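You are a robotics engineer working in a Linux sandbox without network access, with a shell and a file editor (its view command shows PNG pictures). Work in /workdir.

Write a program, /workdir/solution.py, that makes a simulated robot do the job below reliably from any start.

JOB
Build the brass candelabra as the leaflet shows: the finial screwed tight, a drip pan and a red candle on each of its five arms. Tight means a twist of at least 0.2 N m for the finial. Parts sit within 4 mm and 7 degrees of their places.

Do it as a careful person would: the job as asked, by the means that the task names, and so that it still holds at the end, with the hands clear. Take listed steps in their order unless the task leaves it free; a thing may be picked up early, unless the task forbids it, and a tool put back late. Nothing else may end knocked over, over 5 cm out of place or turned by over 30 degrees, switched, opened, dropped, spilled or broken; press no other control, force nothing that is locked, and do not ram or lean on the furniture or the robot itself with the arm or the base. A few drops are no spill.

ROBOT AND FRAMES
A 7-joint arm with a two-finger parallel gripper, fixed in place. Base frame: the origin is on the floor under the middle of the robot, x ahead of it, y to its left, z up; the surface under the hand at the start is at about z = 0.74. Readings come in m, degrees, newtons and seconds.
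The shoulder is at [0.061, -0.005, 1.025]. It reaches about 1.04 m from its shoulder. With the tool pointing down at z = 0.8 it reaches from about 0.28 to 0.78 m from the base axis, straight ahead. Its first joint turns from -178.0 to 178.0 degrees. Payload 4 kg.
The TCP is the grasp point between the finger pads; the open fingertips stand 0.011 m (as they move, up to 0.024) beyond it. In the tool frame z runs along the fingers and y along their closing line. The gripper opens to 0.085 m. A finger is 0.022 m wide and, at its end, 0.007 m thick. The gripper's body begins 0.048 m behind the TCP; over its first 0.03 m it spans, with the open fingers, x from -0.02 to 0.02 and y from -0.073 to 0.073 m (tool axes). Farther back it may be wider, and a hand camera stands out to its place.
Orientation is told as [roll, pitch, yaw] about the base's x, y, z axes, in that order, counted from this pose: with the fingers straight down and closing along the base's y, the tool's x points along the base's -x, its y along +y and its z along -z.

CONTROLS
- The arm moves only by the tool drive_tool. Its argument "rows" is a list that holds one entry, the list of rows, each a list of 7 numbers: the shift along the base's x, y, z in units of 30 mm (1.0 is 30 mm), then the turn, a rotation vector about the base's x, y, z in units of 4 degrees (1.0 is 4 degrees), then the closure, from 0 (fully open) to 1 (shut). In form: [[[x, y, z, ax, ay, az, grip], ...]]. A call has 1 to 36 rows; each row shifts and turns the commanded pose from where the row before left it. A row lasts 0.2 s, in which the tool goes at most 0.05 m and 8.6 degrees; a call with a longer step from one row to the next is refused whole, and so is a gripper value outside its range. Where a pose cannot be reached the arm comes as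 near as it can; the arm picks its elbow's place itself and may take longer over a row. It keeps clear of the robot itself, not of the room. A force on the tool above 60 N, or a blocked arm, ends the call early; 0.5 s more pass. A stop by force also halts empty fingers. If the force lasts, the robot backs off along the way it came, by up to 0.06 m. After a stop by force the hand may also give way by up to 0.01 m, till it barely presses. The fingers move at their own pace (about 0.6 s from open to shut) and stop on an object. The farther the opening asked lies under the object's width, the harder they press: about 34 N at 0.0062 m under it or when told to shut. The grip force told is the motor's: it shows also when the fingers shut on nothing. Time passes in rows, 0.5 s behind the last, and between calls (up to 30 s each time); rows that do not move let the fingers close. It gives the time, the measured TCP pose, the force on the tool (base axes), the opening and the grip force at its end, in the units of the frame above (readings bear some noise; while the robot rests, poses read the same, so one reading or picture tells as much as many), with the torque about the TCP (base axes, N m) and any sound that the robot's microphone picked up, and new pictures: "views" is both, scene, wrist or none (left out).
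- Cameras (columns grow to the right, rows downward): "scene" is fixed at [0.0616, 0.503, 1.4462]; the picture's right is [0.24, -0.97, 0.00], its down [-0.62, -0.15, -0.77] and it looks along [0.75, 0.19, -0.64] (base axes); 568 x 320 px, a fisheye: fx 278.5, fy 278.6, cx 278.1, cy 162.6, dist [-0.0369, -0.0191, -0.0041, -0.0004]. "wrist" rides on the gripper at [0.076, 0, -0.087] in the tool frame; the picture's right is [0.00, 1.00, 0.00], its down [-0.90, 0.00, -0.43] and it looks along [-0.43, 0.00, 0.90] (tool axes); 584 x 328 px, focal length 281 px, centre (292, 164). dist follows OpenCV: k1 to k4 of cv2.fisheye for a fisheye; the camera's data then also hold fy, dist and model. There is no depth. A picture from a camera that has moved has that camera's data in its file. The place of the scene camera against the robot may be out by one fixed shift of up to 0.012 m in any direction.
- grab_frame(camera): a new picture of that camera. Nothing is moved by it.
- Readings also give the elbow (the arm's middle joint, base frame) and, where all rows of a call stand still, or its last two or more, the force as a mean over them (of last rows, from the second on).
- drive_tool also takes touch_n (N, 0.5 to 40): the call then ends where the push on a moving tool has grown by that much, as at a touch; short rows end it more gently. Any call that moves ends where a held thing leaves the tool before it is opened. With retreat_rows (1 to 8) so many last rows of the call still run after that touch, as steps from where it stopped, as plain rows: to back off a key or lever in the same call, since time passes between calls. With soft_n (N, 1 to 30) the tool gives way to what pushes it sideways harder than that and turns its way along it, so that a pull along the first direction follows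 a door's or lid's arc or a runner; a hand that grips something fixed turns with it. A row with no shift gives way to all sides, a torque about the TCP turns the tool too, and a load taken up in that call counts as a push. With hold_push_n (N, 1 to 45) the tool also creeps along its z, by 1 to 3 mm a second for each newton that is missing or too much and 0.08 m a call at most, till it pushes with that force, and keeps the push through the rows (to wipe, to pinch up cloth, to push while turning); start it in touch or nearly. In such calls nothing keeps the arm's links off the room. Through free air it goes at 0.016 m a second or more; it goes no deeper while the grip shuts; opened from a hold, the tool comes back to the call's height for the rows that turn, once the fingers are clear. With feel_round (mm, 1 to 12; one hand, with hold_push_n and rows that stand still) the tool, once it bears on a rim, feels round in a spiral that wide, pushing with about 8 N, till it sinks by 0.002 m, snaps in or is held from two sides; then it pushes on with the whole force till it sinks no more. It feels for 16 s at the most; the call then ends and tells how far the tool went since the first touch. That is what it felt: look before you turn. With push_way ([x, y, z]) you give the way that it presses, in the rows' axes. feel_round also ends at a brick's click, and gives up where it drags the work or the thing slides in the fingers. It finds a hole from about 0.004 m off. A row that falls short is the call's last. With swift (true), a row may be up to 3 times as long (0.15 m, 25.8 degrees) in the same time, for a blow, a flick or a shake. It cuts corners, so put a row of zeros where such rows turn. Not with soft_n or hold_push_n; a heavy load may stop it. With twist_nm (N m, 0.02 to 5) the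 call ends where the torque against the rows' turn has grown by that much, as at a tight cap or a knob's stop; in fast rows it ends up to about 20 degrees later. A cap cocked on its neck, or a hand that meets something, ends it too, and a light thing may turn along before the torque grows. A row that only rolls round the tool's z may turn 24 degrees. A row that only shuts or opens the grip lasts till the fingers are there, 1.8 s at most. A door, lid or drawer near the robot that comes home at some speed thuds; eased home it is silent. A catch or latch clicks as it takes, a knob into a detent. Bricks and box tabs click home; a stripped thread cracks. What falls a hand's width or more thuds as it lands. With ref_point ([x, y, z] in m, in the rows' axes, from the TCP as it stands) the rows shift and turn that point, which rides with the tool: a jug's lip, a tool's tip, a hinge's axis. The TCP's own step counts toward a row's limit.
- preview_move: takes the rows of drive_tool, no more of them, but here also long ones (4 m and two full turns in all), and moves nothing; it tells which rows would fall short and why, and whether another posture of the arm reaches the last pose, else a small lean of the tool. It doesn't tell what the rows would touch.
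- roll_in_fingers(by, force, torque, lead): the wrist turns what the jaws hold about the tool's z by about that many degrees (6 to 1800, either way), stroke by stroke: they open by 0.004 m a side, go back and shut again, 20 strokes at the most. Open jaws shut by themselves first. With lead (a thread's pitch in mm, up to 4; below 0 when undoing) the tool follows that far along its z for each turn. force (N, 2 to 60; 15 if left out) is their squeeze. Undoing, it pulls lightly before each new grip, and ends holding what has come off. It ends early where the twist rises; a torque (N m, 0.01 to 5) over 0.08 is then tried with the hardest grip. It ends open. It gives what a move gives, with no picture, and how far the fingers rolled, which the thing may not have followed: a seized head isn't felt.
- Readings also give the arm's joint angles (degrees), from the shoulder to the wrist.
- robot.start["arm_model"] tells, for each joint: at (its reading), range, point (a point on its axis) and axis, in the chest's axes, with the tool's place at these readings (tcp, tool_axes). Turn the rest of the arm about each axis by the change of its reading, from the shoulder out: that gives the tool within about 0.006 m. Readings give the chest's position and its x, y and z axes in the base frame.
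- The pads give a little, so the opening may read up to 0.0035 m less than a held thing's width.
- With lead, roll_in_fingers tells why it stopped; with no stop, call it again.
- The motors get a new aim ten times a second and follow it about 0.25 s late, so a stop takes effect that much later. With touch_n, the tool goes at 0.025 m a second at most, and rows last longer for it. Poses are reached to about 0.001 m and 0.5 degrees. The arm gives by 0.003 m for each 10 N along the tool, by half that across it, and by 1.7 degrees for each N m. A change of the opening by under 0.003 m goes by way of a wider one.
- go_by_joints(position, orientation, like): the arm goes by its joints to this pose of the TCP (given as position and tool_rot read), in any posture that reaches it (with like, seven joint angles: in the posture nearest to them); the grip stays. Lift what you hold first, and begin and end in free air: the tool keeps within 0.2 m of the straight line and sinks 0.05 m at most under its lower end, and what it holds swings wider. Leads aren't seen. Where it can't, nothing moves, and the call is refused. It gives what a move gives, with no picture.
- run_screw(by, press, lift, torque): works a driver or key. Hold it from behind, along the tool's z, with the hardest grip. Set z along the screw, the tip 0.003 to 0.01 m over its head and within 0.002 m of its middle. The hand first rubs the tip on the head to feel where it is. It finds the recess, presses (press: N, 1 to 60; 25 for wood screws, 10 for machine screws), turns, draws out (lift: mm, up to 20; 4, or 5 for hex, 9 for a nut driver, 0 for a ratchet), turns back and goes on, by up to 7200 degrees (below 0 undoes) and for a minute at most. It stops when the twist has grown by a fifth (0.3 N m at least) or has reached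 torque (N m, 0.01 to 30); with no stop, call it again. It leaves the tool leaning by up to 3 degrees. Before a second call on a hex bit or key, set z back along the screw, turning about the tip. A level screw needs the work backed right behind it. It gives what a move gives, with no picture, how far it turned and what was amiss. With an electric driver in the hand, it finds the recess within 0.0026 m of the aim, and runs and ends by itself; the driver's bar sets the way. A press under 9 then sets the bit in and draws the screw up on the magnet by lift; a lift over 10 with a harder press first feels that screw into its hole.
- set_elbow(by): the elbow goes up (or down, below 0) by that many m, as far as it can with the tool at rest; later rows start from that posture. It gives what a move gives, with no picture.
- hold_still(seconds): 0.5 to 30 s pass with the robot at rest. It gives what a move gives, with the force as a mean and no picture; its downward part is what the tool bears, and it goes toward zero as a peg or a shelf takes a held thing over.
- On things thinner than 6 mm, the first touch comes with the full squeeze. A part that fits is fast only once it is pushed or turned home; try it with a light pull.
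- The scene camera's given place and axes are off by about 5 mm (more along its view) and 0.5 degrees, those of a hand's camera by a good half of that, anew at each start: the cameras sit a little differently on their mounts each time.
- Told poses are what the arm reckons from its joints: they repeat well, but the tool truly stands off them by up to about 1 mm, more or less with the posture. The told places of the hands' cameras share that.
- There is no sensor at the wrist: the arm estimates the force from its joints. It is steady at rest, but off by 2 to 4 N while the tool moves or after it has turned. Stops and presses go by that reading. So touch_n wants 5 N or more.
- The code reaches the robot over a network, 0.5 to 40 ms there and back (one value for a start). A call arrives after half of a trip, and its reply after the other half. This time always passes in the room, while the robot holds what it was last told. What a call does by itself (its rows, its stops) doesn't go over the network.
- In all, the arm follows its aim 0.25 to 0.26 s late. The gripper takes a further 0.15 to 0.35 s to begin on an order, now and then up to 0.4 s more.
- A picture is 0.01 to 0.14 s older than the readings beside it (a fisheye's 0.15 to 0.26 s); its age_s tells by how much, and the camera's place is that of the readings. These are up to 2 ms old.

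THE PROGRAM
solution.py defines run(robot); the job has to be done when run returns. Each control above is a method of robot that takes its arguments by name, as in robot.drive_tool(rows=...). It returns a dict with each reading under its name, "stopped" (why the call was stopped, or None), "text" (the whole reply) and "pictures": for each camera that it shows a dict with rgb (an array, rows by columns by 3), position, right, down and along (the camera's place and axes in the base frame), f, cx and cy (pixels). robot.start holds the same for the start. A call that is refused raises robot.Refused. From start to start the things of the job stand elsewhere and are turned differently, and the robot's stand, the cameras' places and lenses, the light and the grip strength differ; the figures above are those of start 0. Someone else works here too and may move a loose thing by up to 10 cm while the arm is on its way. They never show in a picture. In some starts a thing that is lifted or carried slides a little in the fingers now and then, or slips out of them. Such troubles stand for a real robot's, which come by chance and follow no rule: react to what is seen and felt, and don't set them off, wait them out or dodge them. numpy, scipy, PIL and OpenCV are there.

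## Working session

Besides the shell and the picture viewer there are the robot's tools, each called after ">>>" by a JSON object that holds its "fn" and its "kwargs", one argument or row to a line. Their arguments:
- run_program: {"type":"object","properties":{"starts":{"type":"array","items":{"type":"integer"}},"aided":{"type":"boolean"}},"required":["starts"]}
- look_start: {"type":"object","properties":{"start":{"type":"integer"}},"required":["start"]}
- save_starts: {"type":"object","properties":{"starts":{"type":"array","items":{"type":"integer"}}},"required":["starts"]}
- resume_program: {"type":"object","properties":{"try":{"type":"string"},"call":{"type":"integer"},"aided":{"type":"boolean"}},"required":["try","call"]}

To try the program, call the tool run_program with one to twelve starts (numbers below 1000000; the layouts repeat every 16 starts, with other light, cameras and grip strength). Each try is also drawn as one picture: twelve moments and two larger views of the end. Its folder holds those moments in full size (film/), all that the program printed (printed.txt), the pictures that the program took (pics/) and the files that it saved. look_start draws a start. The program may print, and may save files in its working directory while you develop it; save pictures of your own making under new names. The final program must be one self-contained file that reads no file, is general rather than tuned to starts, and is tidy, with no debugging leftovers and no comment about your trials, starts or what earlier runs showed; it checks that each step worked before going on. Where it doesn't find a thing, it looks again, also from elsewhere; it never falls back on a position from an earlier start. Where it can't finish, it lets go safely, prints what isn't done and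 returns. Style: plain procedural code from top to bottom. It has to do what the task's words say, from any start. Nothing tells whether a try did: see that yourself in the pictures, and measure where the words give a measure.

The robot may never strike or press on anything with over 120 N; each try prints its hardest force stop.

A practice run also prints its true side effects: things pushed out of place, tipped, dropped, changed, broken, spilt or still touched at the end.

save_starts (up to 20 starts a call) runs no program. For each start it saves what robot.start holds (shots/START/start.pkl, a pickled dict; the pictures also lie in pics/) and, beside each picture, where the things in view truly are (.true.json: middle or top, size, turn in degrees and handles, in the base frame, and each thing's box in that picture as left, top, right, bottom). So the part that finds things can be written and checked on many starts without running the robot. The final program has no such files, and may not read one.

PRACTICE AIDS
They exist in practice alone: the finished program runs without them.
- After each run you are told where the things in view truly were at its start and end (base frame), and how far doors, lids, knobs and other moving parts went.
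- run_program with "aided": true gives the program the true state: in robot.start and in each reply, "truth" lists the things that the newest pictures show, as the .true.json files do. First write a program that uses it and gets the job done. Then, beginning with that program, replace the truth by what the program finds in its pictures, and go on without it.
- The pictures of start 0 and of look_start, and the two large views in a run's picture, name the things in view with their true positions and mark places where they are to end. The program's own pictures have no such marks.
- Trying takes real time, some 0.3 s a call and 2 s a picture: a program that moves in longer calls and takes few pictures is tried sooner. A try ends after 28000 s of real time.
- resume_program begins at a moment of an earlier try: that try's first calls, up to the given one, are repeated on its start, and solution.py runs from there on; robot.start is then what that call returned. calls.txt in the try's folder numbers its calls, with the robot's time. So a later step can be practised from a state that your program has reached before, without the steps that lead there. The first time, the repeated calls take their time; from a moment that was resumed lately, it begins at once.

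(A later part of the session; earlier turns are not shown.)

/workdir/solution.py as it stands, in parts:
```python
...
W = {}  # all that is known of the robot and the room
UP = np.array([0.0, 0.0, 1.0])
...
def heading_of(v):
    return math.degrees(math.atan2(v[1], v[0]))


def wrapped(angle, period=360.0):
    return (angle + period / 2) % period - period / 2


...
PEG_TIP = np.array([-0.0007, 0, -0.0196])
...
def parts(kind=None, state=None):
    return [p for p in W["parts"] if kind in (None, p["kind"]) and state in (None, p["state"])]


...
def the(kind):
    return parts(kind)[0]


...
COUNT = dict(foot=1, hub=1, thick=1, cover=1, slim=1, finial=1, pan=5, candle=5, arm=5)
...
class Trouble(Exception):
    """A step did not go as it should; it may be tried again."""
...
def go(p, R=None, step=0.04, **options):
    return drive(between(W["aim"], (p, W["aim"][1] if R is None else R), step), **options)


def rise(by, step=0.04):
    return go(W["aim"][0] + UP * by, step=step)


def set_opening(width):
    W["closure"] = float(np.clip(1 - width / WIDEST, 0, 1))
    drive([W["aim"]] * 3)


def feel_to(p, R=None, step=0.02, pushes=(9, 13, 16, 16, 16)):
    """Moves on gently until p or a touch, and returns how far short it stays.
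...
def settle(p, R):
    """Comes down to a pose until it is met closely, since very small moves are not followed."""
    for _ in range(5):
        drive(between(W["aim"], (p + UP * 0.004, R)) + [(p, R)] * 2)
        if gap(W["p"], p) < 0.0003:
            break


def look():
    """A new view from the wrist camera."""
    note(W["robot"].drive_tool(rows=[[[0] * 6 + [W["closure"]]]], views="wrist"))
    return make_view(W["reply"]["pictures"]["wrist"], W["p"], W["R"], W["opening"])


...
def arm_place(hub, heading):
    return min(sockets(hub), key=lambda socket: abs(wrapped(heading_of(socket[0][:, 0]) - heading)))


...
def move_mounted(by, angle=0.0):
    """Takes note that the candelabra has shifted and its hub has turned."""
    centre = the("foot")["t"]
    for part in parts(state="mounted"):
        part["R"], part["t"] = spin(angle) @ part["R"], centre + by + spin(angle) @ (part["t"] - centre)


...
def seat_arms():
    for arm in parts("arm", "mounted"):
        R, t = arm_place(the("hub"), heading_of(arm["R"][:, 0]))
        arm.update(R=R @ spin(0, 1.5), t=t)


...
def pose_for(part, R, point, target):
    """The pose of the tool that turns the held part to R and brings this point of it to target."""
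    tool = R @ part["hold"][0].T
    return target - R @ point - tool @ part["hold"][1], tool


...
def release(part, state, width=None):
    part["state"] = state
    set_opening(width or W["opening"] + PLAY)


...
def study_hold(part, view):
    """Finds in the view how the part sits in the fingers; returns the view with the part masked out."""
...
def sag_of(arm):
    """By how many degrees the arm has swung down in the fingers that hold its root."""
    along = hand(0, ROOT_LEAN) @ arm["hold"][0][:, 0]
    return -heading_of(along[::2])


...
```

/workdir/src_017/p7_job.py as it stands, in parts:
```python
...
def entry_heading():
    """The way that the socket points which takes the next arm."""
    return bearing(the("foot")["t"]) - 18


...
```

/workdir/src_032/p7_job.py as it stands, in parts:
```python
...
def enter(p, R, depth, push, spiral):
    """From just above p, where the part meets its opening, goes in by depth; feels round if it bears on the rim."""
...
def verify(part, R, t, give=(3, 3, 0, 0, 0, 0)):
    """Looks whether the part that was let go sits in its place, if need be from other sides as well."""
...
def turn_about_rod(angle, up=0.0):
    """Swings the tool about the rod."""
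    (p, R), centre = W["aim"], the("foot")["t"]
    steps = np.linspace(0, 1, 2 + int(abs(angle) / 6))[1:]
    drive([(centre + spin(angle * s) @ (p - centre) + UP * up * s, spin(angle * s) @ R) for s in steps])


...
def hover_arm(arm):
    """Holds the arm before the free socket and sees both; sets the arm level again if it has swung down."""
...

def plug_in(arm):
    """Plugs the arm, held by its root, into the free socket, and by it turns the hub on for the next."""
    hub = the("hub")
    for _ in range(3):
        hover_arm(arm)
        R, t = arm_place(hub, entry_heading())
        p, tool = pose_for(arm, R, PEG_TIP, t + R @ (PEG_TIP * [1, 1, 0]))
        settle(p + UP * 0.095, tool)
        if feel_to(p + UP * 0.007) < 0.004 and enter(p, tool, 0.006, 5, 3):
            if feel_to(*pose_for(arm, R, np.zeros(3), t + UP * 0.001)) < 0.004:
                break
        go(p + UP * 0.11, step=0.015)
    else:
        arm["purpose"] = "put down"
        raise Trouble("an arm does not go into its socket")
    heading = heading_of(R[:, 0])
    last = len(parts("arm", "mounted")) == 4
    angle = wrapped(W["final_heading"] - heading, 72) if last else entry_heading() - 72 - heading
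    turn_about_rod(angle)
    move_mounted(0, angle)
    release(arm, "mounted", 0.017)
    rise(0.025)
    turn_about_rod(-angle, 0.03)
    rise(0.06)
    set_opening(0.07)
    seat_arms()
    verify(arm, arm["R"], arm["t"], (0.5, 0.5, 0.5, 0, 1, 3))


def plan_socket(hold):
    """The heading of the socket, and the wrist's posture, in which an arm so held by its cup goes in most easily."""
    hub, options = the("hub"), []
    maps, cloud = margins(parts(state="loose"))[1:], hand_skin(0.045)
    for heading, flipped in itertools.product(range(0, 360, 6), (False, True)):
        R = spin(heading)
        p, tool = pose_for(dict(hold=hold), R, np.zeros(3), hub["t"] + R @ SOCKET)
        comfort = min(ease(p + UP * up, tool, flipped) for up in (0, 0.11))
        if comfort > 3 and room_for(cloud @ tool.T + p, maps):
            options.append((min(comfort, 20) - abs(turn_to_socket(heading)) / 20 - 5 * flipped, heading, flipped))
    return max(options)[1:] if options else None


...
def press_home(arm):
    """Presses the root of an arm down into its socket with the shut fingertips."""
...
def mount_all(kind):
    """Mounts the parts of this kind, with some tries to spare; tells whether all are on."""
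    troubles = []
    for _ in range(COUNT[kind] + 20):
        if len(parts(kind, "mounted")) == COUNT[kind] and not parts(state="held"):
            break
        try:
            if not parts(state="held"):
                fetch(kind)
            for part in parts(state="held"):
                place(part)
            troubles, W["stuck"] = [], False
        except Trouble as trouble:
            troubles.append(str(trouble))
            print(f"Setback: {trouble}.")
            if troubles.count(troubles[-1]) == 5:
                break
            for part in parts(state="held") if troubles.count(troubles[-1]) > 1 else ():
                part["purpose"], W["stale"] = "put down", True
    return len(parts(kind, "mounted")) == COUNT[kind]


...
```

View /workdir/runs/032_start56/film/03_423s.png

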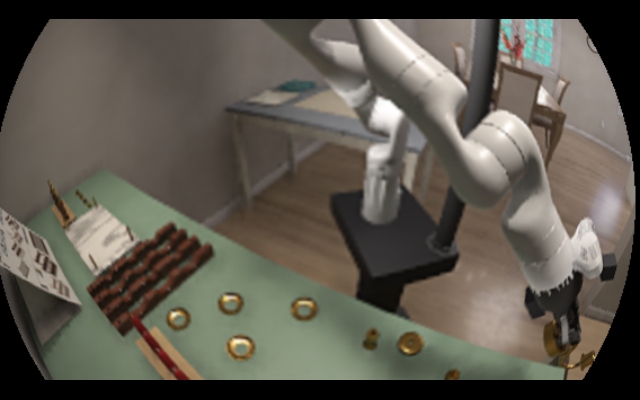

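```bash
cd /workdir && sed -n '1318,1422p;1513,1540p' solution.py; ls runs/032_start56/pics | grep png | sort -n | awk -F_ '$1>=174 && $1<=330' | tr '\n' ' '; sed -n '228,275p' runs/032_start56/calls.txt | tr '\n' ';'
```

```text
def close_on(part, p, R, width, pivot, way=UP):
    """Comes in along way round the part and grips it at pivot, a point in its own axes."""
    go(p + way * 0.03, R)
    blocked = feel_to(p, R) > 0.003
    if not blocked:
        if np.linalg.norm(W["p"] - p) > 0.001:
            go(p, R)
        set_opening(0)
    if blocked or not width - 0.007 < W["opening"] < width + 0.003:
        W["stale"] = True
        set_opening(max(width + PLAY, W["opening"] + 0.005))
        go(p + way * 0.1, R, 0.02)
        raise Trouble(f"the fingers did not get hold of the {part['kind']}")
    aside = (part["t"] + part["R"] @ pivot - W["p"]) @ W["R"][:, 1]
    hold = W["R"].T @ part["R"], (part["t"] - W["p"]) @ W["R"] - (0, aside, 0)
    part.update(state="held", hold=hold, pivot=pivot, hidden=(0, 0), purpose="mount")
    note(W["reply"])


def pick(part, leans=None):
    """Takes up a part that stands upright."""
    kind = part["kind"]
    width, _, hold, _ = GRIPS[kind]
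    heading, lean, _ = plan_pick(part, others(part), leans)
    p, R = grip_pose(kind, part["t"], heading, lean)
    travel(p + UP * 0.075, R, width + PLAY, False)
    view = confirm(part)
    if kind == "hub":
        turn_to_sockets(part, [view])
        part.update(refitted(part, [view], (5, 5, 0, 0, 0, 5)))
    close_on(part, *grip_pose(kind, part["t"], heading, lean), width, UP * hold)
    rise(0.035, 0.012)


def pick_arm(arm):
    """Takes an arm by its root block, levels it so that its peg is free, and draws it out of the rack."""
    p, R = root_grip_pose(arm)
    travel(p + UP * 0.07, R, 0.034, True)
    confirm(arm, (5, 5, 0.2, 0, 0.2, 3))
    close_on(arm, *root_grip_pose(arm), ROOT_WIDTH, ROOT_HOLD)
    peg = ARM_PEG.mean(0)
    p, R = pose_for(arm, spin(heading_of(arm["R"][:, 0]), 0.5), peg, arm["t"] + arm["R"] @ peg)
    go(p + UP * 0.002, R)
    rise(0.026, 0.004)


def pose_for(part, R, point, target):
    """The pose of the tool that turns the held part to R and brings this point of it to target."""
    tool = R @ part["hold"][0].T
    return target - R @ point - tool @ part["hold"][1], tool


def upright(part, heading, axis=UP):
    """The held part's axes when it is set along axis and the hand faces heading."""
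    R = spin(heading - facing(W["R"])) @ part["R"]
    across = np.cross(R[:, 2], axis)
    return turned(unit(across) * math.radians(angle_between(R[:, 2], axis))) @ R


def lean_for(hold):
    """The lean of the hand at which a part so held is upright."""
    return math.degrees(math.atan2(hold[0][0, 2], -hold[0][2, 2]))


def release(part, state, width=None):
    part["state"] = state
    set_opening(width or W["opening"] + PLAY)


def shifted_holds(part, view, pivot):
    """The likeliest poses of a held part that has turned and slid between the pads."""
    axes, guesses = W["R"], []
    shifts = np.mgrid[-15:16, 0:1, -15:16].reshape(3, -1).T / 1000 @ axes.T
    for pitch in range(-99, 100, 3) if part["kind"] == "arm" else range(-40, 41, 4):
        turn = turned(axes[:, 1] * math.radians(pitch))
        R, t = turn @ part["R"], pivot + turn @ (part["t"] - pivot)
        points, _, normal, _ = [e[::2] for e in sketch(dict(part, R=R, t=t), view)]
        score, count = sharpness(view, project(view, (t + shifts)[:, None] + points @ R.T), normal)
        score = score / np.maximum(count, 0.6 * len(points)) - 2 * np.linalg.norm(shifts, axis=1)
        guesses.append((score.max() - min(abs(pitch), 40) / 1000, dict(part, R=R, t=t + shifts[score.argmax()])))
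    return [refitted(guess, [view], (2, 0.3, 2, 0.2, 3, 0.2), 0, axes=axes, pivot=pivot)
            for _, guess in sorted(guesses, key=lambda guess: -guess[0])[:5]]


def between_pads(part):
    x, _, z = ((body(part) - W["p"]) @ W["R"]).T
    return ((abs(x) < 0.011) & (z < fingertip(W["opening"]))).any()


def study_hold(part, view):
    """Finds in the view how the part sits in the fingers; returns the view with the part masked out."""
    axes, kind = W["R"], part["kind"]
    pivot = part["t"] + part["R"] @ part["pivot"]
    length = match(part, view, 1.5)["count"] * (0.5 if kind == "arm" else 1)
    if part["purpose"] != "mount":
        unmoved = refitted(part, [view], (1.5, 0.3, 1.5, 2, 2, 2), 3, axes=axes, pivot=pivot)
    else:
        unmoved = refitted(part, [view], (1, 1, 0.1, 1, 1, 1) if kind in ("arm", "candle") else FLAT, 3, pivot=pivot)
    best = max([unmoved] + shifted_holds(part, view, pivot), key=lambda guess: 0.12 * (guess is unmoved) +
               0.15 * between_pads(guess) + guess["share"] * min(1.0, match(guess, view, 1.5)["count"] / length))
    part.update(R=best["R"], t=best["t"], share=best["share"], hold=(axes.T @ best["R"], (best["t"] - W["p"]) @ axes))
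    return without([part], view)



def sag_of(arm):
    """By how many degrees the arm has swung down in the fingers that hold its root."""
    along = hand(0, ROOT_LEAN) @ arm["hold"][0][:, 0]
    return -heading_of(along[::2])


def level_arm(arm):
    """Rolls the low end of an arm that has swung down on a free stretch of the table, which turns it back up."""
    sags = np.arange(-1, min(sag_of(arm) + 12, 90), 2)
    bodies = [(skin("arm") - arm["pivot"]) @ spin(0, sag).T for sag in sags]
    high = np.array([-points[:, 2].min() for points in bodies])
    way = np.c_[np.cumsum(high) * math.radians(2) - 0.09, 0 * high, high]
    R = hand(0, ROOT_LEAN)
    tcps = way - R @ (arm["hold"][1] + arm["hold"][0] @ arm["pivot"])
    cloud = np.vstack([points[::3] + w for points, w in zip(bodies[::4], way[::4])] +
                      [hand_skin(ROOT_WIDTH)[::3] @ R.T + p for p in tcps[::12]])
    spot, turn, flipped = free_place(cloud, [(tcps[0], R), (tcps[-1], R)])
    tcps, R = spot + tcps @ turn.T, turn @ R
    travel(tcps[-1] + UP * 0.015, R, None, flipped)
    drive([(p, R) for p in tcps[::-1]] + [(tcps[0], R)] * 2, touch_n=25)
    level = R.T @ turn
    arm["hold"] = level, arm["hold"][1] + (arm["hold"][0] - level) @ arm["pivot"]
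    rise(0.03, 0.015)


def handles(part):
174_wrist.png 185_wrist.png 194_wrist.png 210_wrist.png 226_wrist.png 257_wrist.png 276_wrist.png 283_wrist.png 286_wrist.png 290_wrist.png 293_wrist.png 296_wrist.png 300_wrist.png 303_wrist.png 306_wrist.png 309_wrist.png 313_wrist.png 317_wrist.png 320_wrist.png 323_wrist.png 326_wrist.png 228 500.7 s drive_tool;229 501.8 s drive_tool;230 502.9 s drive_tool;231 504.2 s drive_tool;232 505.3 s drive_tool;233 508.2 s drive_tool;234 509.8 s drive_tool;235 510.5 s drive_tool;236 513.4 s drive_tool;237 514.4 s drive_tool;238 516.3 s drive_tool;239 517.0 s drive_tool;240 519.1 s drive_tool;241 519.9 s drive_tool;242 529.2 s go_by_joints;243 531.2 s drive_tool;244 531.9 s drive_tool;245 532.6 s drive_tool;246 536.0 s drive_tool;247 536.8 s drive_tool;248 537.5 s drive_tool;249 541.4 s drive_tool;250 545.0 s set_elbow;251 545.7 s drive_tool;252 546.4 s drive_tool;253 551.2 s drive_tool;254 552.0 s drive_tool;255 552.7 s drive_tool;256 554.2 s drive_tool;257 555.0 s drive_tool;258 555.7 s drive_tool;259 558.2 s drive_tool;260 558.9 s drive_tool;261 559.6 s drive_tool;262 562.6 s drive_tool;263 563.3 s drive_tool;264 564.0 s drive_tool;265 566.2 s drive_tool;266 566.9 s drive_tool;267 567.6 s drive_tool;268 570.4 s drive_tool;269 571.8 s drive_tool;270 572.6 s drive_tool;271 575.2 s drive_tool;272 577.4 s set_elbow;273 578.1 s drive_tool;274 578.8 s drive_tool;275 588.5 s drive_tool;
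```

```bash
cd /workdir && python - <<'E'
L=[l.split() for l in open('runs/032_start56/calls.txt')]
k=0;prev=0
for l in L:
    n=int(l[0]); t=float(l[1]); name=l[3]
    if name=='drive_tool': k+=1
    if 150<=n<=262: print(n,'drv#',k if name=='drive_tool' else '-',t,round(t-prev,1),name,' '.join(l[4:]))
    prev=t
E
```

```text
150 drv# 139 337.1 1.6 drive_tool 
151 drv# 140 338.4 1.3 drive_tool 
152 drv# 141 341.4 3.0 drive_tool 
153 drv# 142 342.1 0.7 drive_tool 
154 drv# - 351.8 9.7 go_by_joints 
155 drv# 143 353.7 1.9 drive_tool 
156 drv# 144 354.5 0.8 drive_tool 
157 drv# 145 355.2 0.7 drive_tool 
158 drv# 146 356.2 1.0 drive_tool 
159 drv# 147 357.9 1.7 drive_tool 
160 drv# 148 359.6 1.7 drive_tool 
161 drv# 149 360.4 0.8 drive_tool 
162 drv# 150 362.3 1.9 drive_tool 
163 drv# 151 364.1 1.8 drive_tool 
164 drv# 152 364.8 0.7 drive_tool 
165 drv# 153 365.5 0.7 drive_tool 
166 drv# 154 370.4 4.9 drive_tool 
167 drv# 155 371.5 1.1 drive_tool 
168 drv# 156 372.6 1.1 drive_tool 
169 drv# 157 373.8 1.2 drive_tool 
170 drv# 158 377.8 4.0 drive_tool 
171 drv# 159 378.9 1.1 drive_tool 
172 drv# 160 380.0 1.1 drive_tool 
173 drv# 161 381.3 1.3 drive_tool 
174 drv# 162 382.4 1.1 drive_tool 
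175 drv# - 383.5 1.1 hold_still 
176 drv# 163 385.8 2.3 drive_tool 
177 drv# - 386.9 1.1 hold_still 
178 drv# 164 388.5 1.6 drive_tool 
179 drv# 165 389.2 0.7 drive_tool 
180 drv# 166 389.9 0.7 drive_tool 
181 drv# 167 394.8 4.9 drive_tool 
182 drv# 168 395.9 1.1 drive_tool 
183 drv# 169 397.0 1.1 drive_tool 
184 drv# 170 398.1 1.1 drive_tool 
185 drv# 171 399.3 1.2 drive_tool 
186 drv# 172 401.0 1.7 drive_tool 
187 drv# 173 402.3 1.3 drive_tool 
188 drv# 174 404.1 1.8 drive_tool 
189 drv# 175 405.9 1.8 drive_tool 
190 drv# 176 407.2 1.3 drive_tool 
191 drv# 177 408.5 1.3 drive_tool 
192 drv# - 409.6 1.1 hold_still 
193 drv# 178 411.2 1.6 drive_tool 
194 drv# 179 411.9 0.7 drive_tool 
195 drv# 180 412.6 0.7 drive_tool 
196 drv# 181 422.6 10.0 drive_tool 
197 drv# - 426.5 3.9 set_elbow 
198 drv# 182 427.6 1.1 drive_tool 
199 drv# - 429.2 1.6 go_by_joints 
200 drv# - 430.8 1.6 go_by_joints 
201 drv# - 433.9 3.1 go_by_joints 
202 drv# - 437.5 3.6 go_by_joints 
203 drv# - 441.6 4.1 go_by_joints 
204 drv# - 445.3 3.7 go_by_joints 
205 drv# 183 446.6 1.3 drive_tool 
206 drv# 184 447.7 1.1 drive_tool 
207 drv# 185 454.1 6.4 drive_tool 
208 drv# - 455.2 1.1 hold_still 
209 drv# 186 456.3 1.1 drive_tool 
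210 drv# 187 463.2 6.9 drive_tool 
211 drv# - 465.1 1.9 set_elbow 
212 drv# 188 466.2 1.1 drive_tool 
213 drv# - 467.8 1.6 go_by_joints 
214 drv# - 469.3 1.5 go_by_joints 
215 drv# - 472.7 3.4 go_by_joints 
216 drv# - 476.3 3.6 go_by_joints 
217 drv# - 480.0 3.7 go_by_joints 
218 drv# - 483.5 3.5 go_by_joints 
219 drv# 189 484.5 1.0 drive_tool 
220 drv# 190 485.2 0.7 drive_tool 
221 drv# 191 485.9 0.7 drive_tool 
222 drv# 192 491.1 5.2 drive_tool 
223 drv# 193 492.2 1.1 drive_tool 
224 drv# 194 493.3 1.1 drive_tool 
225 drv# 195 494.4 1.1 drive_tool 
226 drv# 196 498.4 4.0 drive_tool 
227 drv# 197 499.6 1.2 drive_tool 
228 drv# 198 500.7 1.1 drive_tool 
229 drv# 199 501.8 1.1 drive_tool 
230 drv# 200 502.9 1.1 drive_tool 
231 drv# 201 504.2 1.3 drive_tool 
232 drv# 202 505.3 1.1 drive_tool 
233 drv# 203 508.2 2.9 drive_tool 
234 drv# 204 509.8 1.6 drive_tool 
235 drv# 205 510.5 0.7 drive_tool 
236 drv# 206 513.4 2.9 drive_tool 
237 drv# 207 514.4 1.0 drive_tool 
238 drv# 208 516.3 1.9 drive_tool 
239 drv# 209 517.0 0.7 drive_tool 
240 drv# 210 519.1 2.1 drive_tool 
241 drv# 211 519.9 0.8 drive_tool 
242 drv# - 529.2 9.3 go_by_joints 
243 drv# 212 531.2 2.0 drive_tool 
244 drv# 213 531.9 0.7 drive_tool 
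245 drv# 214 532.6 0.7 drive_tool 
246 drv# 215 536.0 3.4 drive_tool 
247 drv# 216 536.8 0.8 drive_tool 
248 drv# 217 537.5 0.7 drive_tool 
249 drv# 218 541.4 3.9 drive_tool 
250 drv# - 545.0 3.6 set_elbow 
251 drv# 219 545.7 0.7 drive_tool 
252 drv# 220 546.4 0.7 drive_tool 
253 drv# 221 551.2 4.8 drive_tool 
254 drv# 222 552.0 0.8 drive_tool 
255 drv# 223 552.7 0.7 drive_tool 
256 drv# 224 554.2 1.5 drive_tool 
257 drv# 225 555.0 0.8 drive_tool 
258 drv# 226 555.7 0.7 drive_tool 
259 drv# 227 558.2 2.5 drive_tool 
260 drv# 228 558.9 0.7 drive_tool 
261 drv# 229 559.6 0.7 drive_tool 
262 drv# 230 562.6 3.0 drive_tool 
```

```bash
cd /workdir && for d in runs/032_start* runs/022_start*; do a=$(ls -tr --time-style=+%H:%M:%S -l $d/pics | sed -n 2p | awk '{print $6}'); b=$(ls -t --time-style=+%H:%M:%S -l $d/pics | sed -n 2p | awk '{print $6}'); echo $d $a $b $(stat -c %y $d/solution.py | cut -c12-19) $(stat -c %y $d/film.png | cut -c12-19) $(tail -1 $d/calls.txt); done; stat -c '%y %n' final_032.py final_022.py; ls -d runs/0[23]* | tr '\n' ' '; nproc
```

```text
runs/032_start52 00:00:00 00:00:00 15:06:18 00:00:00 760 1590.9 s drive_tool
runs/032_start53 00:00:00 00:00:00 15:05:25 00:00:00 513 1028.2 s drive_tool
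runs/032_start54 00:00:00 00:00:00 15:05:23 00:00:00 538 1062.7 s drive_tool
runs/032_start55 00:00:00 00:00:00 15:06:22 00:00:00 546 1101.2 s drive_tool
runs/032_start56 00:00:00 00:00:00 15:06:22 00:00:00 2086 5331.5 s drive_tool
runs/032_start57 00:00:00 00:00:00 15:05:24 00:00:00 831 1682.5 s drive_tool
runs/032_start58 00:00:00 00:00:00 15:05:52 00:00:00 520 1078.5 s drive_tool
runs/032_start59 00:00:00 00:00:00 15:06:15 00:00:00 552 1079.3 s drive_tool
runs/032_start60 00:00:00 00:00:00 15:05:51 00:00:00 668 1257.7 s drive_tool
runs/032_start61 00:00:00 00:00:00 15:05:48 00:00:00 519 1053.7 s drive_tool
runs/032_start62 00:00:00 00:00:00 15:05:52 00:00:00 719 1371.9 s drive_tool
runs/032_start63 00:00:00 00:00:00 15:05:25 00:00:00 595 1197.6 s drive_tool
runs/022_start32 00:00:00 00:00:00 09:56:15 00:00:00 624 1236.0 s drive_tool
runs/022_start33 00:00:00 00:00:00 09:56:13 00:00:00 752 1599.1 s drive_tool
runs/022_start34 00:00:00 00:00:00 09:56:35 00:00:00 704 1466.6 s drive_tool
runs/022_start35 00:00:00 00:00:00 09:56:42 00:00:00 492 988.3 s drive_tool
runs/022_start36 00:00:00 00:00:00 09:55:46 00:00:00 491 1028.7 s drive_tool
runs/022_start37 00:00:00 00:00:00 09:56:39 00:00:00 745 1612.5 s drive_tool
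runs/022_start38 00:00:00 00:00:00 09:56:16 00:00:00 582 1166.2 s drive_tool
runs/022_start39 00:00:00 00:00:00 09:55:48 00:00:00 571 1191.6 s drive_tool
runs/022_start40 00:00:00 00:00:00 09:56:09 00:00:00 496 1015.6 s drive_tool
runs/022_start41 00:00:00 00:00:00 09:55:47 00:00:00 868 1859.4 s drive_tool
runs/022_start42 00:00:00 00:00:00 09:55:47 00:00:00 585 1156.2 s drive_tool
runs/022_start43 00:00:00 00:00:00 09:56:43 00:00:00 780 1646.6 s drive_tool
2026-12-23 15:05:00.748022771 +0000 final_032.py
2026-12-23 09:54:56.227421555 +0000 final_022.py
runs/020_start0 runs/020_start1 runs/020_start10 runs/020_start12 runs/020_start13 runs/020_start14 runs/020_start2 runs/020_start3 runs/020_start4 runs/020_start5 runs/020_start7 runs/020_start8 runs/021_start1 runs/021_start14 runs/021_start2 runs/021_start3 runs/021_start4 runs/021_start8 runs/022_start32 runs/022_start33 runs/022_start34 runs/022_start35 runs/022_start36 runs/022_start37 runs/022_start38 runs/022_start39 runs/022_start40 runs/022_start41 runs/022_start42 runs/022_start43 runs/023_start33 runs/024_start44 runs/024_start45 runs/024_start46 runs/024_start47 runs/025_start44 runs/026_start44 runs/028_start44 runs/029_start44 runs/030_start44 runs/031_start44 runs/032_start52 runs/032_start53 runs/032_start54 runs/032_start55 runs/032_start56 runs/032_start57 runs/032_start58 runs/032_start59 runs/032_start60 runs/032_start61 runs/032_start62 runs/032_start63 2
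```

```bash
cd /workdir && sed -n '1010,1268p' solution.py; sed -n '2120,2162p' solution.py
```

```text
def cup_point(arm, height):
    return arm["t"] + arm["R"] @ (SHAPES["arm"]["centre"] + UP * height)


def sockets(hub):
    """The axes and origins of arms in the hub's sockets."""
    return [(R, hub["t"] + R @ SOCKET) for R in [hub["R"] @ spin(72 * k) for k in range(5)]]


def arm_place(hub, heading):
    return min(sockets(hub), key=lambda socket: abs(wrapped(heading_of(socket[0][:, 0]) - heading)))


def bare_arms(kind):
    """The mounted arms that still lack a part of this kind."""
    return [arm for arm in parts("arm", "mounted")
            if all(gap(part["t"], cup_point(arm, 0)) > 0.03 for part in parts(kind, "mounted"))]


def open_places(kind):
    """The axes and origins with which a part of this kind can be mounted now."""
    if kind in CUP_SEATS:
        return [(arm["R"], cup_point(arm, CUP_SEATS[kind])) for arm in bare_arms(kind)]
    if kind == "arm":
        places = [socket for hub in parts("hub", "mounted") for socket in sockets(hub)]
        return [(R, t) for R, t in places if all(gap(t, arm["t"]) > 0.01 for arm in parts("arm", "mounted"))]
    return [(np.eye(3), foot["t"] + UP * SEATS[kind]) for foot in parts("foot", "mounted") if kind in SEATS]


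def entry_heading():
    """The way that the socket points which takes the next arm."""
    return bearing(the("foot")["t"]) - 18


def socket_ready():
    return any(abs(wrapped(heading_of(R[:, 0]) - entry_heading())) < 20 for R, _ in open_places("arm"))


def move_mounted(by, angle=0.0):
    """Takes note that the candelabra has shifted and its hub has turned."""
    centre = the("foot")["t"]
    for part in parts(state="mounted"):
        part["R"], part["t"] = spin(angle) @ part["R"], centre + by + spin(angle) @ (part["t"] - centre)


def find_rod(views):
    """Takes over the foot's place from the views; searches for it if it has been moved."""
    foot = the("foot")
    views = [view for view in views if match(foot, view, 1.5)["sight"] > 0.6] or views
    seen = refitted(foot, views, FLAT, 5)
    if seen["share"] < 0.4:
        found = candidates("foot", np.eye(3), W["table"], foot["t"], 0.15, views, 3)
        seen = max([seen] + [refitted(dict(foot, t=c["t"]), views) for c in found], key=lambda p: p["share"])
    if seen["share"] < 0.4:
        raise Trouble("the foot is not to be seen")
    W["stale"] |= gap(seen["t"], foot["t"]) > 0.01
    move_mounted(seen["t"] - foot["t"])


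def seat_arms():
    for arm in parts("arm", "mounted"):
        R, t = arm_place(the("hub"), heading_of(arm["R"][:, 0]))
        arm.update(R=R @ spin(0, 1.5), t=t)


def find_hub(view):
    hub = the("hub")
    hub.update(refitted(hub, [view], (1, 1, 0.1, 1, 1, 5), 3, pivot=hub["t"] + UP * 0.011))
    seat_arms()


def find_cup(arm, view):
    arm.update(refitted(arm, [view], (0.3, 0.3, 0.05, 0, 0.5, 3), 4))
    if arm["share"] < 0.3:
        W["stale"] = True
        raise Trouble("a cup is not to be seen")


def find_candelabra(views):
    """Takes over where the foot stands and which way the arms point."""
    find_rod(views)
    centre, arms = the("foot")["t"], parts("arm", "mounted")
    if arms:
        line = np.vstack([np.vstack([ARM_TUBE[5:], middle_of("arm")]) @ arm["R"].T + arm["t"] - centre for arm in arms])
        angles = np.arange(-180, 180, 0.5)
        points = np.array([line @ spin(a).T + centre for a in angles])
        score = sum(sample(view["brass"] * view["clear"], project(view, points)).sum(1) for view in views)
        move_mounted(0, angles[np.argmax(np.convolve(score, np.ones(5), "same") * np.where(abs(angles) > 36, 0.8, 1))])
    for arm in arms:
        near = [view for view in views if match(arm, view, 1.5)["sight"] > 0.6]
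        arm.update(refitted(arm, near, (1, 1, 0.5, 1, 2, 3), 3) if near else {})


def study_candelabra():
    """Measures the candelabra from three sides, and returns the views."""
    foot, views = the("foot"), []
    distance = 0.33 if parts("candle", "mounted") else 0.29
    for turn, lean in ((-30, 35), (0, 45), (30, 35)):
        travel(*viewpoint(foot["t"] + UP * 0.125, bearing(foot["t"]) + turn, lean, distance), WIDEST, False)
        views.append(look())
    find_candelabra(views)
    return views


# ---------------------------------------------------------------- surveying

# the point looked at, and the hand's heading, lean and distance
SURVEY = [((0.48, 0.42), 40, 40, 0.45), ((0.40, 0.33), 40, 25, 0.43), ((0.27, 0.43), -5, 25, 0.36),
          ((0.27, 0.45), 60, 0, 0.38), ((0.22, 0.47), 65, 25, 0.43), ((0.10, 0.70), 80, 38, 0.44),
          ((0.27, 0.43), 125, 25, 0.36)]
WIDER_SURVEY = [((0.55, 0.28), 20, 30, 0.40), ((0.45, 0.55), 45, 40, 0.40), ((0.25, 0.68), 70, 40, 0.40),
                ((0.08, 0.55), 90, 25, 0.42)]


def look_from(places):
    views = []
    for spot, heading, lean, distance in places:
        p, R = viewpoint(np.r_[spot, W["table"]], heading, lean, distance)
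        p[2] = max([p[2]] + [body(part)[:, 2].max() + 0.05 for part in parts(state="mounted")])
        travel(p, R, WIDEST, False)
        views.append(look())
    return views


def look_round(spot, count):
    """Close views of a spot from directions that lie well apart."""
    maps, cloud, options, chosen, views = margins(parts())[-1:], hand_skin(WIDEST), [], [], []
    for turn, lean in itertools.product(range(-90, 91, 30), range(0, 61, 12)):
        for distance in (0.24, 0.28, 0.33, 0.4):
            p, R = viewpoint(spot, bearing(spot) + turn, lean, distance)
            if ease(p, R) > 3 and room_for(cloud @ R.T + p - UP * 0.025, maps):
                options.append((p, R, 150 * distance + abs(turn) / 15))
                break
    for _ in range(count if options else 0):
        chosen.append(max(options, key=lambda o: min(
            [45] + [angle_between(o[1] @ W["sight"], c[1] @ W["sight"]) for c in chosen]) - o[2]))
    for p, R, _ in sorted(chosen, key=lambda option: wrapped(facing(option[1]) - bearing(spot))):
        travel(p, R, WIDEST, False)
        views.append(look())
    return views


def missing():
    return [kind for kind in COUNT if len(parts(kind)) < COUNT[kind]]


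def classify(part):
    """Tells of a part that was found in any pose whether it is in its place, stands ready or has fallen."""
    kind, axis, height = part["kind"], part["R"][:, 2], part["t"][2] - W["table"]
    for R, t in open_places(kind):
        if np.linalg.norm(part["t"] - t) < 0.004 and angle_between(axis, R[:, 2]) < 7:
            return dict(part, state="mounted")
    if kind == "arm":
        return dict(part, state="loose") if angle_between(axis, UP) < 8 and abs(height - ARM_REST) < 0.006 else part
    for rest in (0, CANDLE_REST) if kind == "candle" else (0,):
        if angle_between(axis, UP) < 6 and abs(height - rest) < 0.004:
            return refitted(new_part(kind, np.r_[part["t"][:2], W["table"] + rest]), part["views"])
    return part


def inspect(kinds, spot):
    """Looks closely at a spot, adds the part of one of these kinds that it finds there, and tells whether it did."""
    views = [without(parts(), view) for view in look_round(spot, 4)]
    found = [find_tumbled(kind, middle, views) for kind in kinds
             for middle, _ in heaps(kind, carve(kind, spot, 0.11 if kind == "arm" else 0.06, 0.003, views), 2)]
    best = max(found, key=lambda part: part["merit"], default=None)
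    if best is None or best["merit"] < 0.5:
        return False
    part = classify(best)
    if part["kind"] == "hub":
        turn_to_sockets(part, views)
    clear_ground(part)
    W["parts"].append(dict(part, views=[]))
    return True


def look_for(part, moved=0.0):
    """Finds out how a part has come to rest that was let go or pushed."""
    stale = W["stale"]
    forget(part)
    W["stale"] = not inspect([part["kind"]], part["t"] + part["R"] @ middle_of(part["kind"]) + moved) or stale


def find_fallen(views):
    """Inspects the places at which the views show brass or wax that belongs to no known part."""
    for waxen in (True, False):
        tried = []
        while len(tried) < 4:
            kinds = [kind for kind in missing() if (kind == "candle") == waxen]
            if not kinds:
                break
            cloud = carve(kinds[0], BENCH, 0.5, 0.005, [without(parts(), view) for view in views])
            spots = [spot for spot, _ in heaps(kinds[0], cloud, 8) if all(gap(spot, t) > 0.03 for t in tried)]
            if not spots:
                break
            tried.append(spots[0])
            inspect(kinds, spots[0])


def find_loose(views, known):
    """Finds the parts that stand as they should. One that was dropped and is in a new place is left to be inspected."""
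    W["parts"] = parts(state="mounted")
    found = [p for kind in missing() if kind != "arm" for p in find_standing(kind, BENCH, 0.45, views)]
    if "arm" in missing():
        found += find_racked_arms(BENCH, 0.55, views)
    unmoved = [dict(q, merit=p["merit"]) for p in found for q in known
               if p["kind"] == q["kind"] in W["dropped"] and gap(p["t"], q["t"]) < 0.005]
    adopt([p for p in found if p["kind"] not in W["dropped"]] + unmoved, 0.45)


def survey():
    """Looks over the table and finds all parts; looks again if one is missing or has moved meanwhile."""
    known = parts(state="loose")
    for _ in range(3):
        views = look_from(SURVEY)
        if not W["calibrated"]:
            calibrate(views)
        if parts("foot", "mounted"):
            find_candelabra(views)
        find_loose(views, known)
        if missing():
            views += look_from(WIDER_SURVEY)
            find_loose(views, known)
        if not any(is_gone(part, view) for part in parts(state="loose") for view in views):
            break
    for hub in parts("hub", "loose"):
        turn_to_sockets(hub, hub["views"])
    if not W["calibrated"]:
        fit(parts(), FLAT, (1.5, 1.5), camera=True)
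        note_holders()
    for part in parts():
        part["views"] = []
    map_clutter(views)
    W["calibrated"] |= len(missing()) < 3
    find_fallen(views)
    W["stale"] = False


def watch(view):
    """Notes whether a part that lay about has left its place."""
    W["stale"] |= any(is_gone(part, view) for part in parts(state="loose") + parts(state="fallen"))


# ---------------------------------------------------------------- gripping

# width, height of the fingers' lowest corner, height of the hold, and the leans of the hand that will do;
# for an arm this is the grip on its cup
GRIPS = dict(foot=(0.008, 0.13, 0.145, (25, 15, 35)), thick=(0.0416, 0.009, 0.018, (25,)),
             hub=(0.0616, 0.004, 0.012, (25, 20)), cover=(0.0516, 0.0015, 0.006, (15, 20, 25)),
             slim=(0.0256, 0.018, 0.029, (20, 10, 30)), finial=(0.0264, 0.003, 0.009, (0,)),
             pan=(0.055, 0.0015, 0.007, (25, 20, 30)), candle=(0.0174, 0.062, 0.076, (5, 10, 15, 20, 25)),
             arm=(0.0266, 0.014, 0.023, (25, 10)))
PLAY = 0.015  # how much wider than a part the fingers open
ROOT_LEAN, ROOT_WIDTH, ROOT_HOLD = 50, 0.0119, np.array([0.003, 0, 0.006])  # the grip on an arm's root block
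TUBE_WIDTH = 0.0095  # of an arm's tube between the pads, with its bend
BEFORE_ROD = np.array([-0.06, 0, 0.095])  # from the grip on the rod to where the hand looks at the foot


def pick_any(part, leans=None):
    """Takes up a part in the usual grip if it stands upright and there is room for that, else in any grip."""
    if part["state"] == "loose" and plan_pick(part, others(part), leans)[2] > 0:
        pick(part, leans)
    else:
        pick_oddly(part, find_odd_grip(part))


def in_the_way(arm):
    """Whether a fallen arm would hinder the mounting of the others, or be shut in by them."""
    return (distance_to(arm, others(arm)) < 0.005 or body(arm)[:, 2].max() > W["table"] + 0.05 or
            gap(cup_point(arm, 0), the("foot")["t"]) < 0.14)


def fetch(kind):
    """Takes up the next part of this kind, or first of all one that has fallen, unless there is no getting at it."""
    if W["stale"]:
        survey()
    if not parts("foot") or len(parts(kind, "mounted")) == len(parts(kind)) < COUNT[kind]:
        W["stale"] = True
        raise Trouble(f"no {kind if parts('foot') else 'foot'} is to be seen")
    the("foot")["state"] = "mounted"
    fallen = [part for part in parts(state="fallen") if part["kind"] != "arm" or in_the_way(part)]
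    if fallen and not (W["stuck"] and parts(kind, "loose")):
        return pick_any(first_of(fallen))
    if len(parts(kind, "mounted")) == COUNT[kind]:
        return
    if kind == "arm":
        return fetch_arm()
    if kind == "thick":
        clear_sweep()
    if kind in ("cover", "pan") and not parts(kind, "mounted"):
        study_candelabra()
    if kind in ("cover", "slim", "finial"):
        amiss = wrapped(W["final_heading"] - heading_of(the("arm")["R"][:, 0]), 72)
        if abs(amiss) > 8:
            turn_hub(amiss)
    leans = [lean for lean in GRIPS[kind][3] if kind not in CUP_SEATS or grip_at_cup(kind, lean)[1] > 0]
    part = max(parts(kind, "loose"), key=lambda part: min(plan_pick(part, others(part), leans)[2], 0.012) -
               0.001 * gap(part["t"], the("foot")["t"]))
    pick_any(part, leans)
    if kind == "candle" and part["pivot"][2] > 0.07 and grip_at_cup(kind, lean_for(part["hold"]))[1] > 0.004:
```

```bash
cd /workdir && grep -n "PEG_TIP =\|ARM_PEG =\|ARM_BLOCK =" solution.py && python - <<'E'
s=open('src/p7_job.py').read()
old=s[s.index('def plug_in(arm):'):s.index('def plan_socket(hold):')]
new='''def peg_is_in(arm, t):
    """Whether the held arm is seen to reach into the socket at t; drawn back from there it could lift the hub."""
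    study_hold(arm, look())
    return (arm["t"] + arm["R"] @ PEG_TIP)[2] < t[2] - 0.004


def plug_in(arm):
    """Plugs the arm, held by its root, into the free socket, and by it turns the hub on for the next.

    An arm that sticks halfway is let go and pressed home instead.
    """
    hub = the("hub")
    for _ in range(3):
        hover_arm(arm)
        R, t = arm_place(hub, entry_heading())
        p, tool = pose_for(arm, R, PEG_TIP, t + R @ (PEG_TIP * [1, 1, 0]))
        settle(p + UP * 0.095, tool)
        entered = feel_to(p + UP * 0.007) < 0.004 and enter(p, tool, 0.006, 5, 3)
        home = entered and feel_to(*pose_for(arm, R, np.zeros(3), t + UP * 0.001)) < 0.004
        if home or entered and peg_is_in(arm, t):
            break
        go(p + UP * 0.11, step=0.015)
    else:
        arm["purpose"] = "put down"
        raise Trouble("an arm does not go into its socket")
    heading = heading_of(R[:, 0])
    last = len(parts("arm", "mounted")) == 4
    angle = wrapped(W["final_heading"] - heading, 72) if last else entry_heading() - 72 - heading
    if home:
        turn_about_rod(angle)
        move_mounted(0, angle)
    release(arm, "mounted", 0.017)
    rise(0.025)
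    turn_about_rod(-angle if home else 0, 0.03)
    rise(0.06)
    set_opening(0.07)
    seat_arms()
    if not home:
        press_home(arm)
    verify(arm, arm["R"], arm["t"], (0.5, 0.5, 0.5, 0, 1, 3))


'''
open('src/p7_job.py','w').write(s.replace(old,new))
E
cat src/p[0-9]*.py > final_033.py && diff final_032.py final_033.py; python - <<'E'
s=open('/workdir/final_033.py').read()
s=s.replace('''        home = entered and feel_to(*pose_for(arm, R, np.zeros(3), t + UP * 0.001)) < 0.004
''','''        k = len(parts("arm", "mounted"))
        extra = {1: 0.006, 2: 0.009}.get(k, 0)
        short = feel_to(*pose_for(arm, R, np.zeros(3), t + UP * (0.001 + extra))) if entered else None
        home = entered and short + extra < 0.004
        print("PLUG", k, entered, short, home, W["reply"]["force"], W["reply"]["stopped"], "hubshare", hub["share"], W["reply"]["time_s"])
''')
s=s.replace('''    study_hold(arm, look())
    return (arm["t"]''','''    study_hold(arm, look())
    print("DEPTH", t[2] - (arm["t"] + arm["R"] @ PEG_TIP)[2], arm["share"], sag_of(arm))
    return (arm["t"]''')
s=s.replace('''    verify(arm, arm["R"], arm["t"], (0.5, 0.5, 0.5, 0, 1, 3))


def plan_socket''','''    verify(arm, arm["R"], arm["t"], (0.5, 0.5, 0.5, 0, 1, 3))
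    print("TRUTH", [q for q in W["reply"].get("truth", []) if "arm" in str(q.get("name")) or "hub" in str(q.get("name"))])


def plan_socket''')
s=s.replace('''    troubles = []
    for _ in range(COUNT[kind] + 20):
''','''    troubles = []
    for _ in range(COUNT[kind] + 20):
        if len(parts("arm", "mounted")) >= 4 or W["reply"]["time_s"] > 800:
            raise Trouble("probe ends")
''')
open('/workdir/solution.py','w').write(s)
E
python -m py_compile solution.py
```

```text
81:ARM_BLOCK = np.array([(-5, -5.6, 0), (10.2, 5.6, 11.2)]) / 1000
82:ARM_PEG = np.array([(-5.4, -3.75, -19.6), (4, 3.75, 0)]) / 1000
83:PEG_TIP = np.array([-0.0007, 0, -0.0196])
1940a1941,1946
> def peg_is_in(arm, t):
>     """Whether the held arm is seen to reach into the socket at t; drawn back from there it could lift the hub."""
>     study_hold(arm, look())
>     return (arm["t"] + arm["R"] @ PEG_TIP)[2] < t[2] - 0.004
> 
> 
1942c1948,1951
<     """Plugs the arm, held by its root, into the free socket, and by it turns the hub on for the next."""
---
>     """Plugs the arm, held by its root, into the free socket, and by it turns the hub on for the next.
> 
>     An arm that sticks halfway is let go and pressed home instead.
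>     """
1949,1951c1958,1961
<         if feel_to(p + UP * 0.007) < 0.004 and enter(p, tool, 0.006, 5, 3):
<             if feel_to(*pose_for(arm, R, np.zeros(3), t + UP * 0.001)) < 0.004:
<                 break
---
>         entered = feel_to(p + UP * 0.007) < 0.004 and enter(p, tool, 0.006, 5, 3)
>         home = entered and feel_to(*pose_for(arm, R, np.zeros(3), t + UP * 0.001)) < 0.004
>         if home or entered and peg_is_in(arm, t):
>             break
1959,1960c1969,1971
<     turn_about_rod(angle)
<     move_mounted(0, angle)
---
>     if home:
>         turn_about_rod(angle)
>         move_mounted(0, angle)
1963c1974
<     turn_about_rod(-angle, 0.03)
---
>     turn_about_rod(-angle if home else 0, 0.03)
1966a1978,1979
>     if not home:
>         press_home(arm)
```

```bash
cd /workdir && echo '    raise RuntimeError("probe build, not the final program")' >> solution.py && python -m py_compile solution.py && tail -3 solution.py
```

```text
              if len(parts(kind, "mounted")) < COUNT[kind]] + ["tightening the finial"] * (not W["tight"])
    print("Not done: " + ", ".join(undone) if undone else "The candelabra is built.")
    raise RuntimeError("probe build, not the final program")
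```

>>> {"fn": "run_program", "kwargs": {
  "starts": [56,53],
  "aided": true
}}

```text
start 56: the program crashed; ended at 883 s after 342 calls; force stops 0; side effects: none; picture: runs/033_start56/film.png
truly, at the start (base frame, m): candelabra foot middle [0.326, 0.534, 0.837], turned -43.0 degrees; thick baluster middle [0.116, 0.539, 0.767], turned -63.0 degrees; five socket hub middle [0.207, 0.48, 0.751], turned -45.0 degrees; hub cover middle [0.154, 0.405, 0.745], turned -25.0 degrees; slim baluster middle [0.23, 0.377, 0.762], turned -37.0 degrees; candelabra arm middle [0.105, 0.798, 0.791], turned 43.0 degrees; drip pan middle [0.366, 0.374, 0.745], turned -53.0 degrees; dinner candle middle [0.534, 0.463, 0.803], turned -51.0 degrees; candelabra arm middle [0.137, 0.764, 0.791], turned 43.0 degrees; drip pan middle [0.472, 0.333, 0.745], turned -53.0 degrees; dinner candle middle [0.564, 0.426, 0.803], turned -51.0 degrees; candelabra arm middle [0.169, 0.729, 0.791], turned 43.0 degrees; drip pan middle [0.601, 0.247, 0.745], turned -69.0 degrees; dinner candle middle [0.593, 0.39, 0.803], turned -51.0 degrees; candelabra arm middle [0.201, 0.695, 0.791], turned 43.0 degrees; drip pan middle [0.333, 0.266, 0.745], turned -47.0 degrees
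truly, at the end (base frame, m): candelabra foot middle [0.326, 0.534, 0.837], turned -43.0 degrees; five socket hub middle [0.326, 0.535, 0.842], turned 46.0 degrees; hub cover middle [0.154, 0.405, 0.745], turned -25.0 degrees; slim baluster middle [0.23, 0.377, 0.762], turned -37.0 degrees; candelabra arm middle [0.105, 0.798, 0.791], turned 43.0 degrees; drip pan middle [0.366, 0.374, 0.745], turned -53.0 degrees; dinner candle middle [0.534, 0.463, 0.803], turned -51.0 degrees; candelabra arm middle [0.137, 0.764, 0.791], turned 43.0 degrees; drip pan middle [0.472, 0.333, 0.745], turned -53.0 degrees; dinner candle middle [0.564, 0.426, 0.803], turned -51.0 degrees; candelabra arm middle [0.169, 0.73, 0.791], turned 43.0 degrees; drip pan middle [0.601, 0.247, 0.745], turned -69.0 degrees; dinner candle middle [0.593, 0.39, 0.803], turned -51.0 degrees; candelabra arm middle [0.202, 0.695, 0.791], turned 43.0 degrees; drip pan middle [0.333, 0.266, 0.745], turned -47.0 degrees; candelabra arm middle [0.234, 0.661, 0.791], turned 43.0 degrees
Setback: the thick slipped out of the fingers.
Setback: the fingers did not get hold of the finial.
Setback: the way down was blocked.
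Stopping: probe ends.
Not done: arms (0 of 5 on), hub cover (0 of 1 on), slim baluster (0 of 1 on), finial (0 of 1 on), drip pans (0 of 5 on), candles (0 of 5 on), tightening the finial
Traceback (most recent call last):
  File "solution.py", line 2268, in run
    raise RuntimeError("probe build, not the final program")
RuntimeError: probe build, not the final program

start 53: the program crashed; ended at 613 s after 323 calls; force stops 0; side effects: none; picture: runs/033_start53/film.png
truly, at the start (base frame, m): candelabra foot middle [0.323, 0.571, 0.837], turned -44.0 degrees; thick baluster middle [0.178, 0.535, 0.767], turned -52.0 degrees; five socket hub middle [0.122, 0.452, 0.751], turned -41.0 degrees; hub cover middle [0.219, 0.42, 0.745], turned -81.0 degrees; slim baluster middle [0.303, 0.443, 0.762], turned -63.0 degrees; candelabra arm middle [0.059, 0.815, 0.791], turned 45.0 degrees; drip pan middle [0.391, 0.457, 0.745], turned -66.0 degrees; dinner candle middle [0.521, 0.482, 0.803], turned -45.0 degrees; candelabra arm middle [0.092, 0.782, 0.791], turned 45.0 degrees; drip pan middle [0.441, 0.385, 0.745], turned -62.0 degrees; dinner candle middle [0.554, 0.449, 0.803], turned -45.0 degrees; candelabra arm middle [0.125, 0.748, 0.791], turned 45.0 degrees; drip pan middle [0.539, 0.193, 0.745], turned -12.0 degrees; dinner candle middle [0.587, 0.416, 0.803], turned -45.0 degrees; candelabra arm middle [0.158, 0.715, 0.791], turned 45.0 degrees; drip pan middle [0.331, 0.28, 0.745], turned -83.0 degrees
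truly, at the end (base frame, m): candelabra foot middle [0.323, 0.571, 0.837], turned -44.0 degrees; thick baluster middle [0.322, 0.571, 0.803], turned -170.0 degrees; five socket hub middle [0.323, 0.571, 0.842], turned -94.0 degrees; hub cover middle [0.219, 0.42, 0.745], turned -81.0 degrees; slim baluster middle [0.303, 0.443, 0.762], turned -63.0 degrees; candelabra arm middle [0.248, 0.551, 0.847], turned -166.0 degrees; drip pan middle [0.529, 0.331, 0.745], turned -151.0 degrees; dinner candle middle [0.521, 0.482, 0.803], turned -45.0 degrees; candelabra arm middle [0.395, 0.542, 0.846], turned -22.0 degrees; drip pan middle [0.441, 0.385, 0.745], turned -62.0 degrees; dinner candle middle [0.554, 0.449, 0.803], turned -45.0 degrees; candelabra arm middle [0.125, 0.748, 0.791], turned 45.0 degrees; drip pan middle [0.539, 0.193, 0.745], turned -12.0 degrees; dinner candle middle [0.587, 0.416, 0.803], turned -45.0 degrees; candelabra arm middle [0.318, 0.493, 0.851], turned -94.0 degrees; drip pan middle [0.331, 0.28, 0.745], turned -83.0 degrees
79 -0.7659173118099796
TRUTH [{'name': 'five socket hub', 'centre': [0.323, 0.571, 0.843], 'size': [0.062, 0.062, 0.022], 'yaw': 51.0, 'tilt': 4, 'foot_top_z': [0.83, 0.856]}, {'name': 'hub cover', 'centre': [0.219, 0.42, 0.745], 'size': [0.052, 0.052, 0.011], 'yaw': -81.0, 'tilt': 0, 'foot_top_z': [0.74, 0.751]}, {'name': 'candelabra arm', 'centre': [0.395, 0.543, 0.844], 'size': [0.127, 0.036, 0.077], 'yaw': -21.0, 'tilt': 5, 'foot_top_z': [0.8, 0.888]}, {'name': 'candelabra arm', 'centre': [0.092, 0.781, 0.791], 'size': [0.127, 0.036, 0.077], 'yaw': 45.0, 'tilt': 4, 'foot_top_z': [0.749, 0.833]}, {'name': 'candelabra arm', 'centre': [0.125, 0.748, 0.791], 'size': [0.127, 0.036, 0.077], 'yaw': 45.0, 'tilt': 4, 'foot_top_z':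 [0.749, 0.833]}, {'name': 'candelabra arm', 'centre': [0.372, 0.631, 0.851], 'size': [0.127, 0.036, 0.077], 'yaw': 51.0, 'tilt': 5, 'foot_top_z': [0.808, 0.894]}]
Setback: a cup is not to be seen.
PLUG 3 True 0.0005955011589676022 True [-2.2, 0.9, -2.1] None hubshare 0.7285714285714285 599.2
TRUTH [{'name': 'five socket hub', 'centre': [0.323, 0.571, 0.842], 'size': [0.062, 0.062, 0.022], 'yaw': -94.0, 'tilt': 0, 'foot_top_z': [0.831, 0.853]}, {'name': 'hub cover', 'centre': [0.219, 0.42, 0.745], 'size': [0.052, 0.052, 0.011], 'yaw': -81.0, 'tilt': 0, 'foot_top_z': [0.74, 0.751]}, {'name': 'candelabra arm', 'centre': [0.248, 0.551, 0.847], 'size': [0.127, 0.036, 0.077], 'yaw': -166.0, 'tilt': 3, 'foot_top_z': [0.806, 0.887]}, {'name': 'candelabra arm', 'centre': [0.395, 0.542, 0.846], 'size': [0.127, 0.036, 0.077], 'yaw': -22.0, 'tilt': 2, 'foot_top_z': [0.806, 0.887]}, {'name': 'candelabra arm', 'centre': [0.125, 0.748, 0.791], 'size': [0.127, 0.036, 0.077], 'yaw': 45.0, 'tilt': 4, 'foot_top_z': [0.749, 0.833]}, {'name': 'candelabra arm', 'centre': [0.318, 0.493, 0.851], 'size': [0.127, 0.036, 0.077], 'yaw': -94.0, 'tilt': 3, 'foot_top_z': [0.809, 0.892]}]
Stopping: probe ends.
Not done: arms (4 of 5 on), hub cover (0 of 1 on), slim baluster (0 of 1 on), finial (0 of 1 on), drip pans (0 of 5 on), candles (0 of 5 on), tightening the finial
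Traceback (most recent call last):
  File "solution.py", line 2268, in run
    raise RuntimeError("probe build, not the final program")
RuntimeError: probe build, not the final program
```

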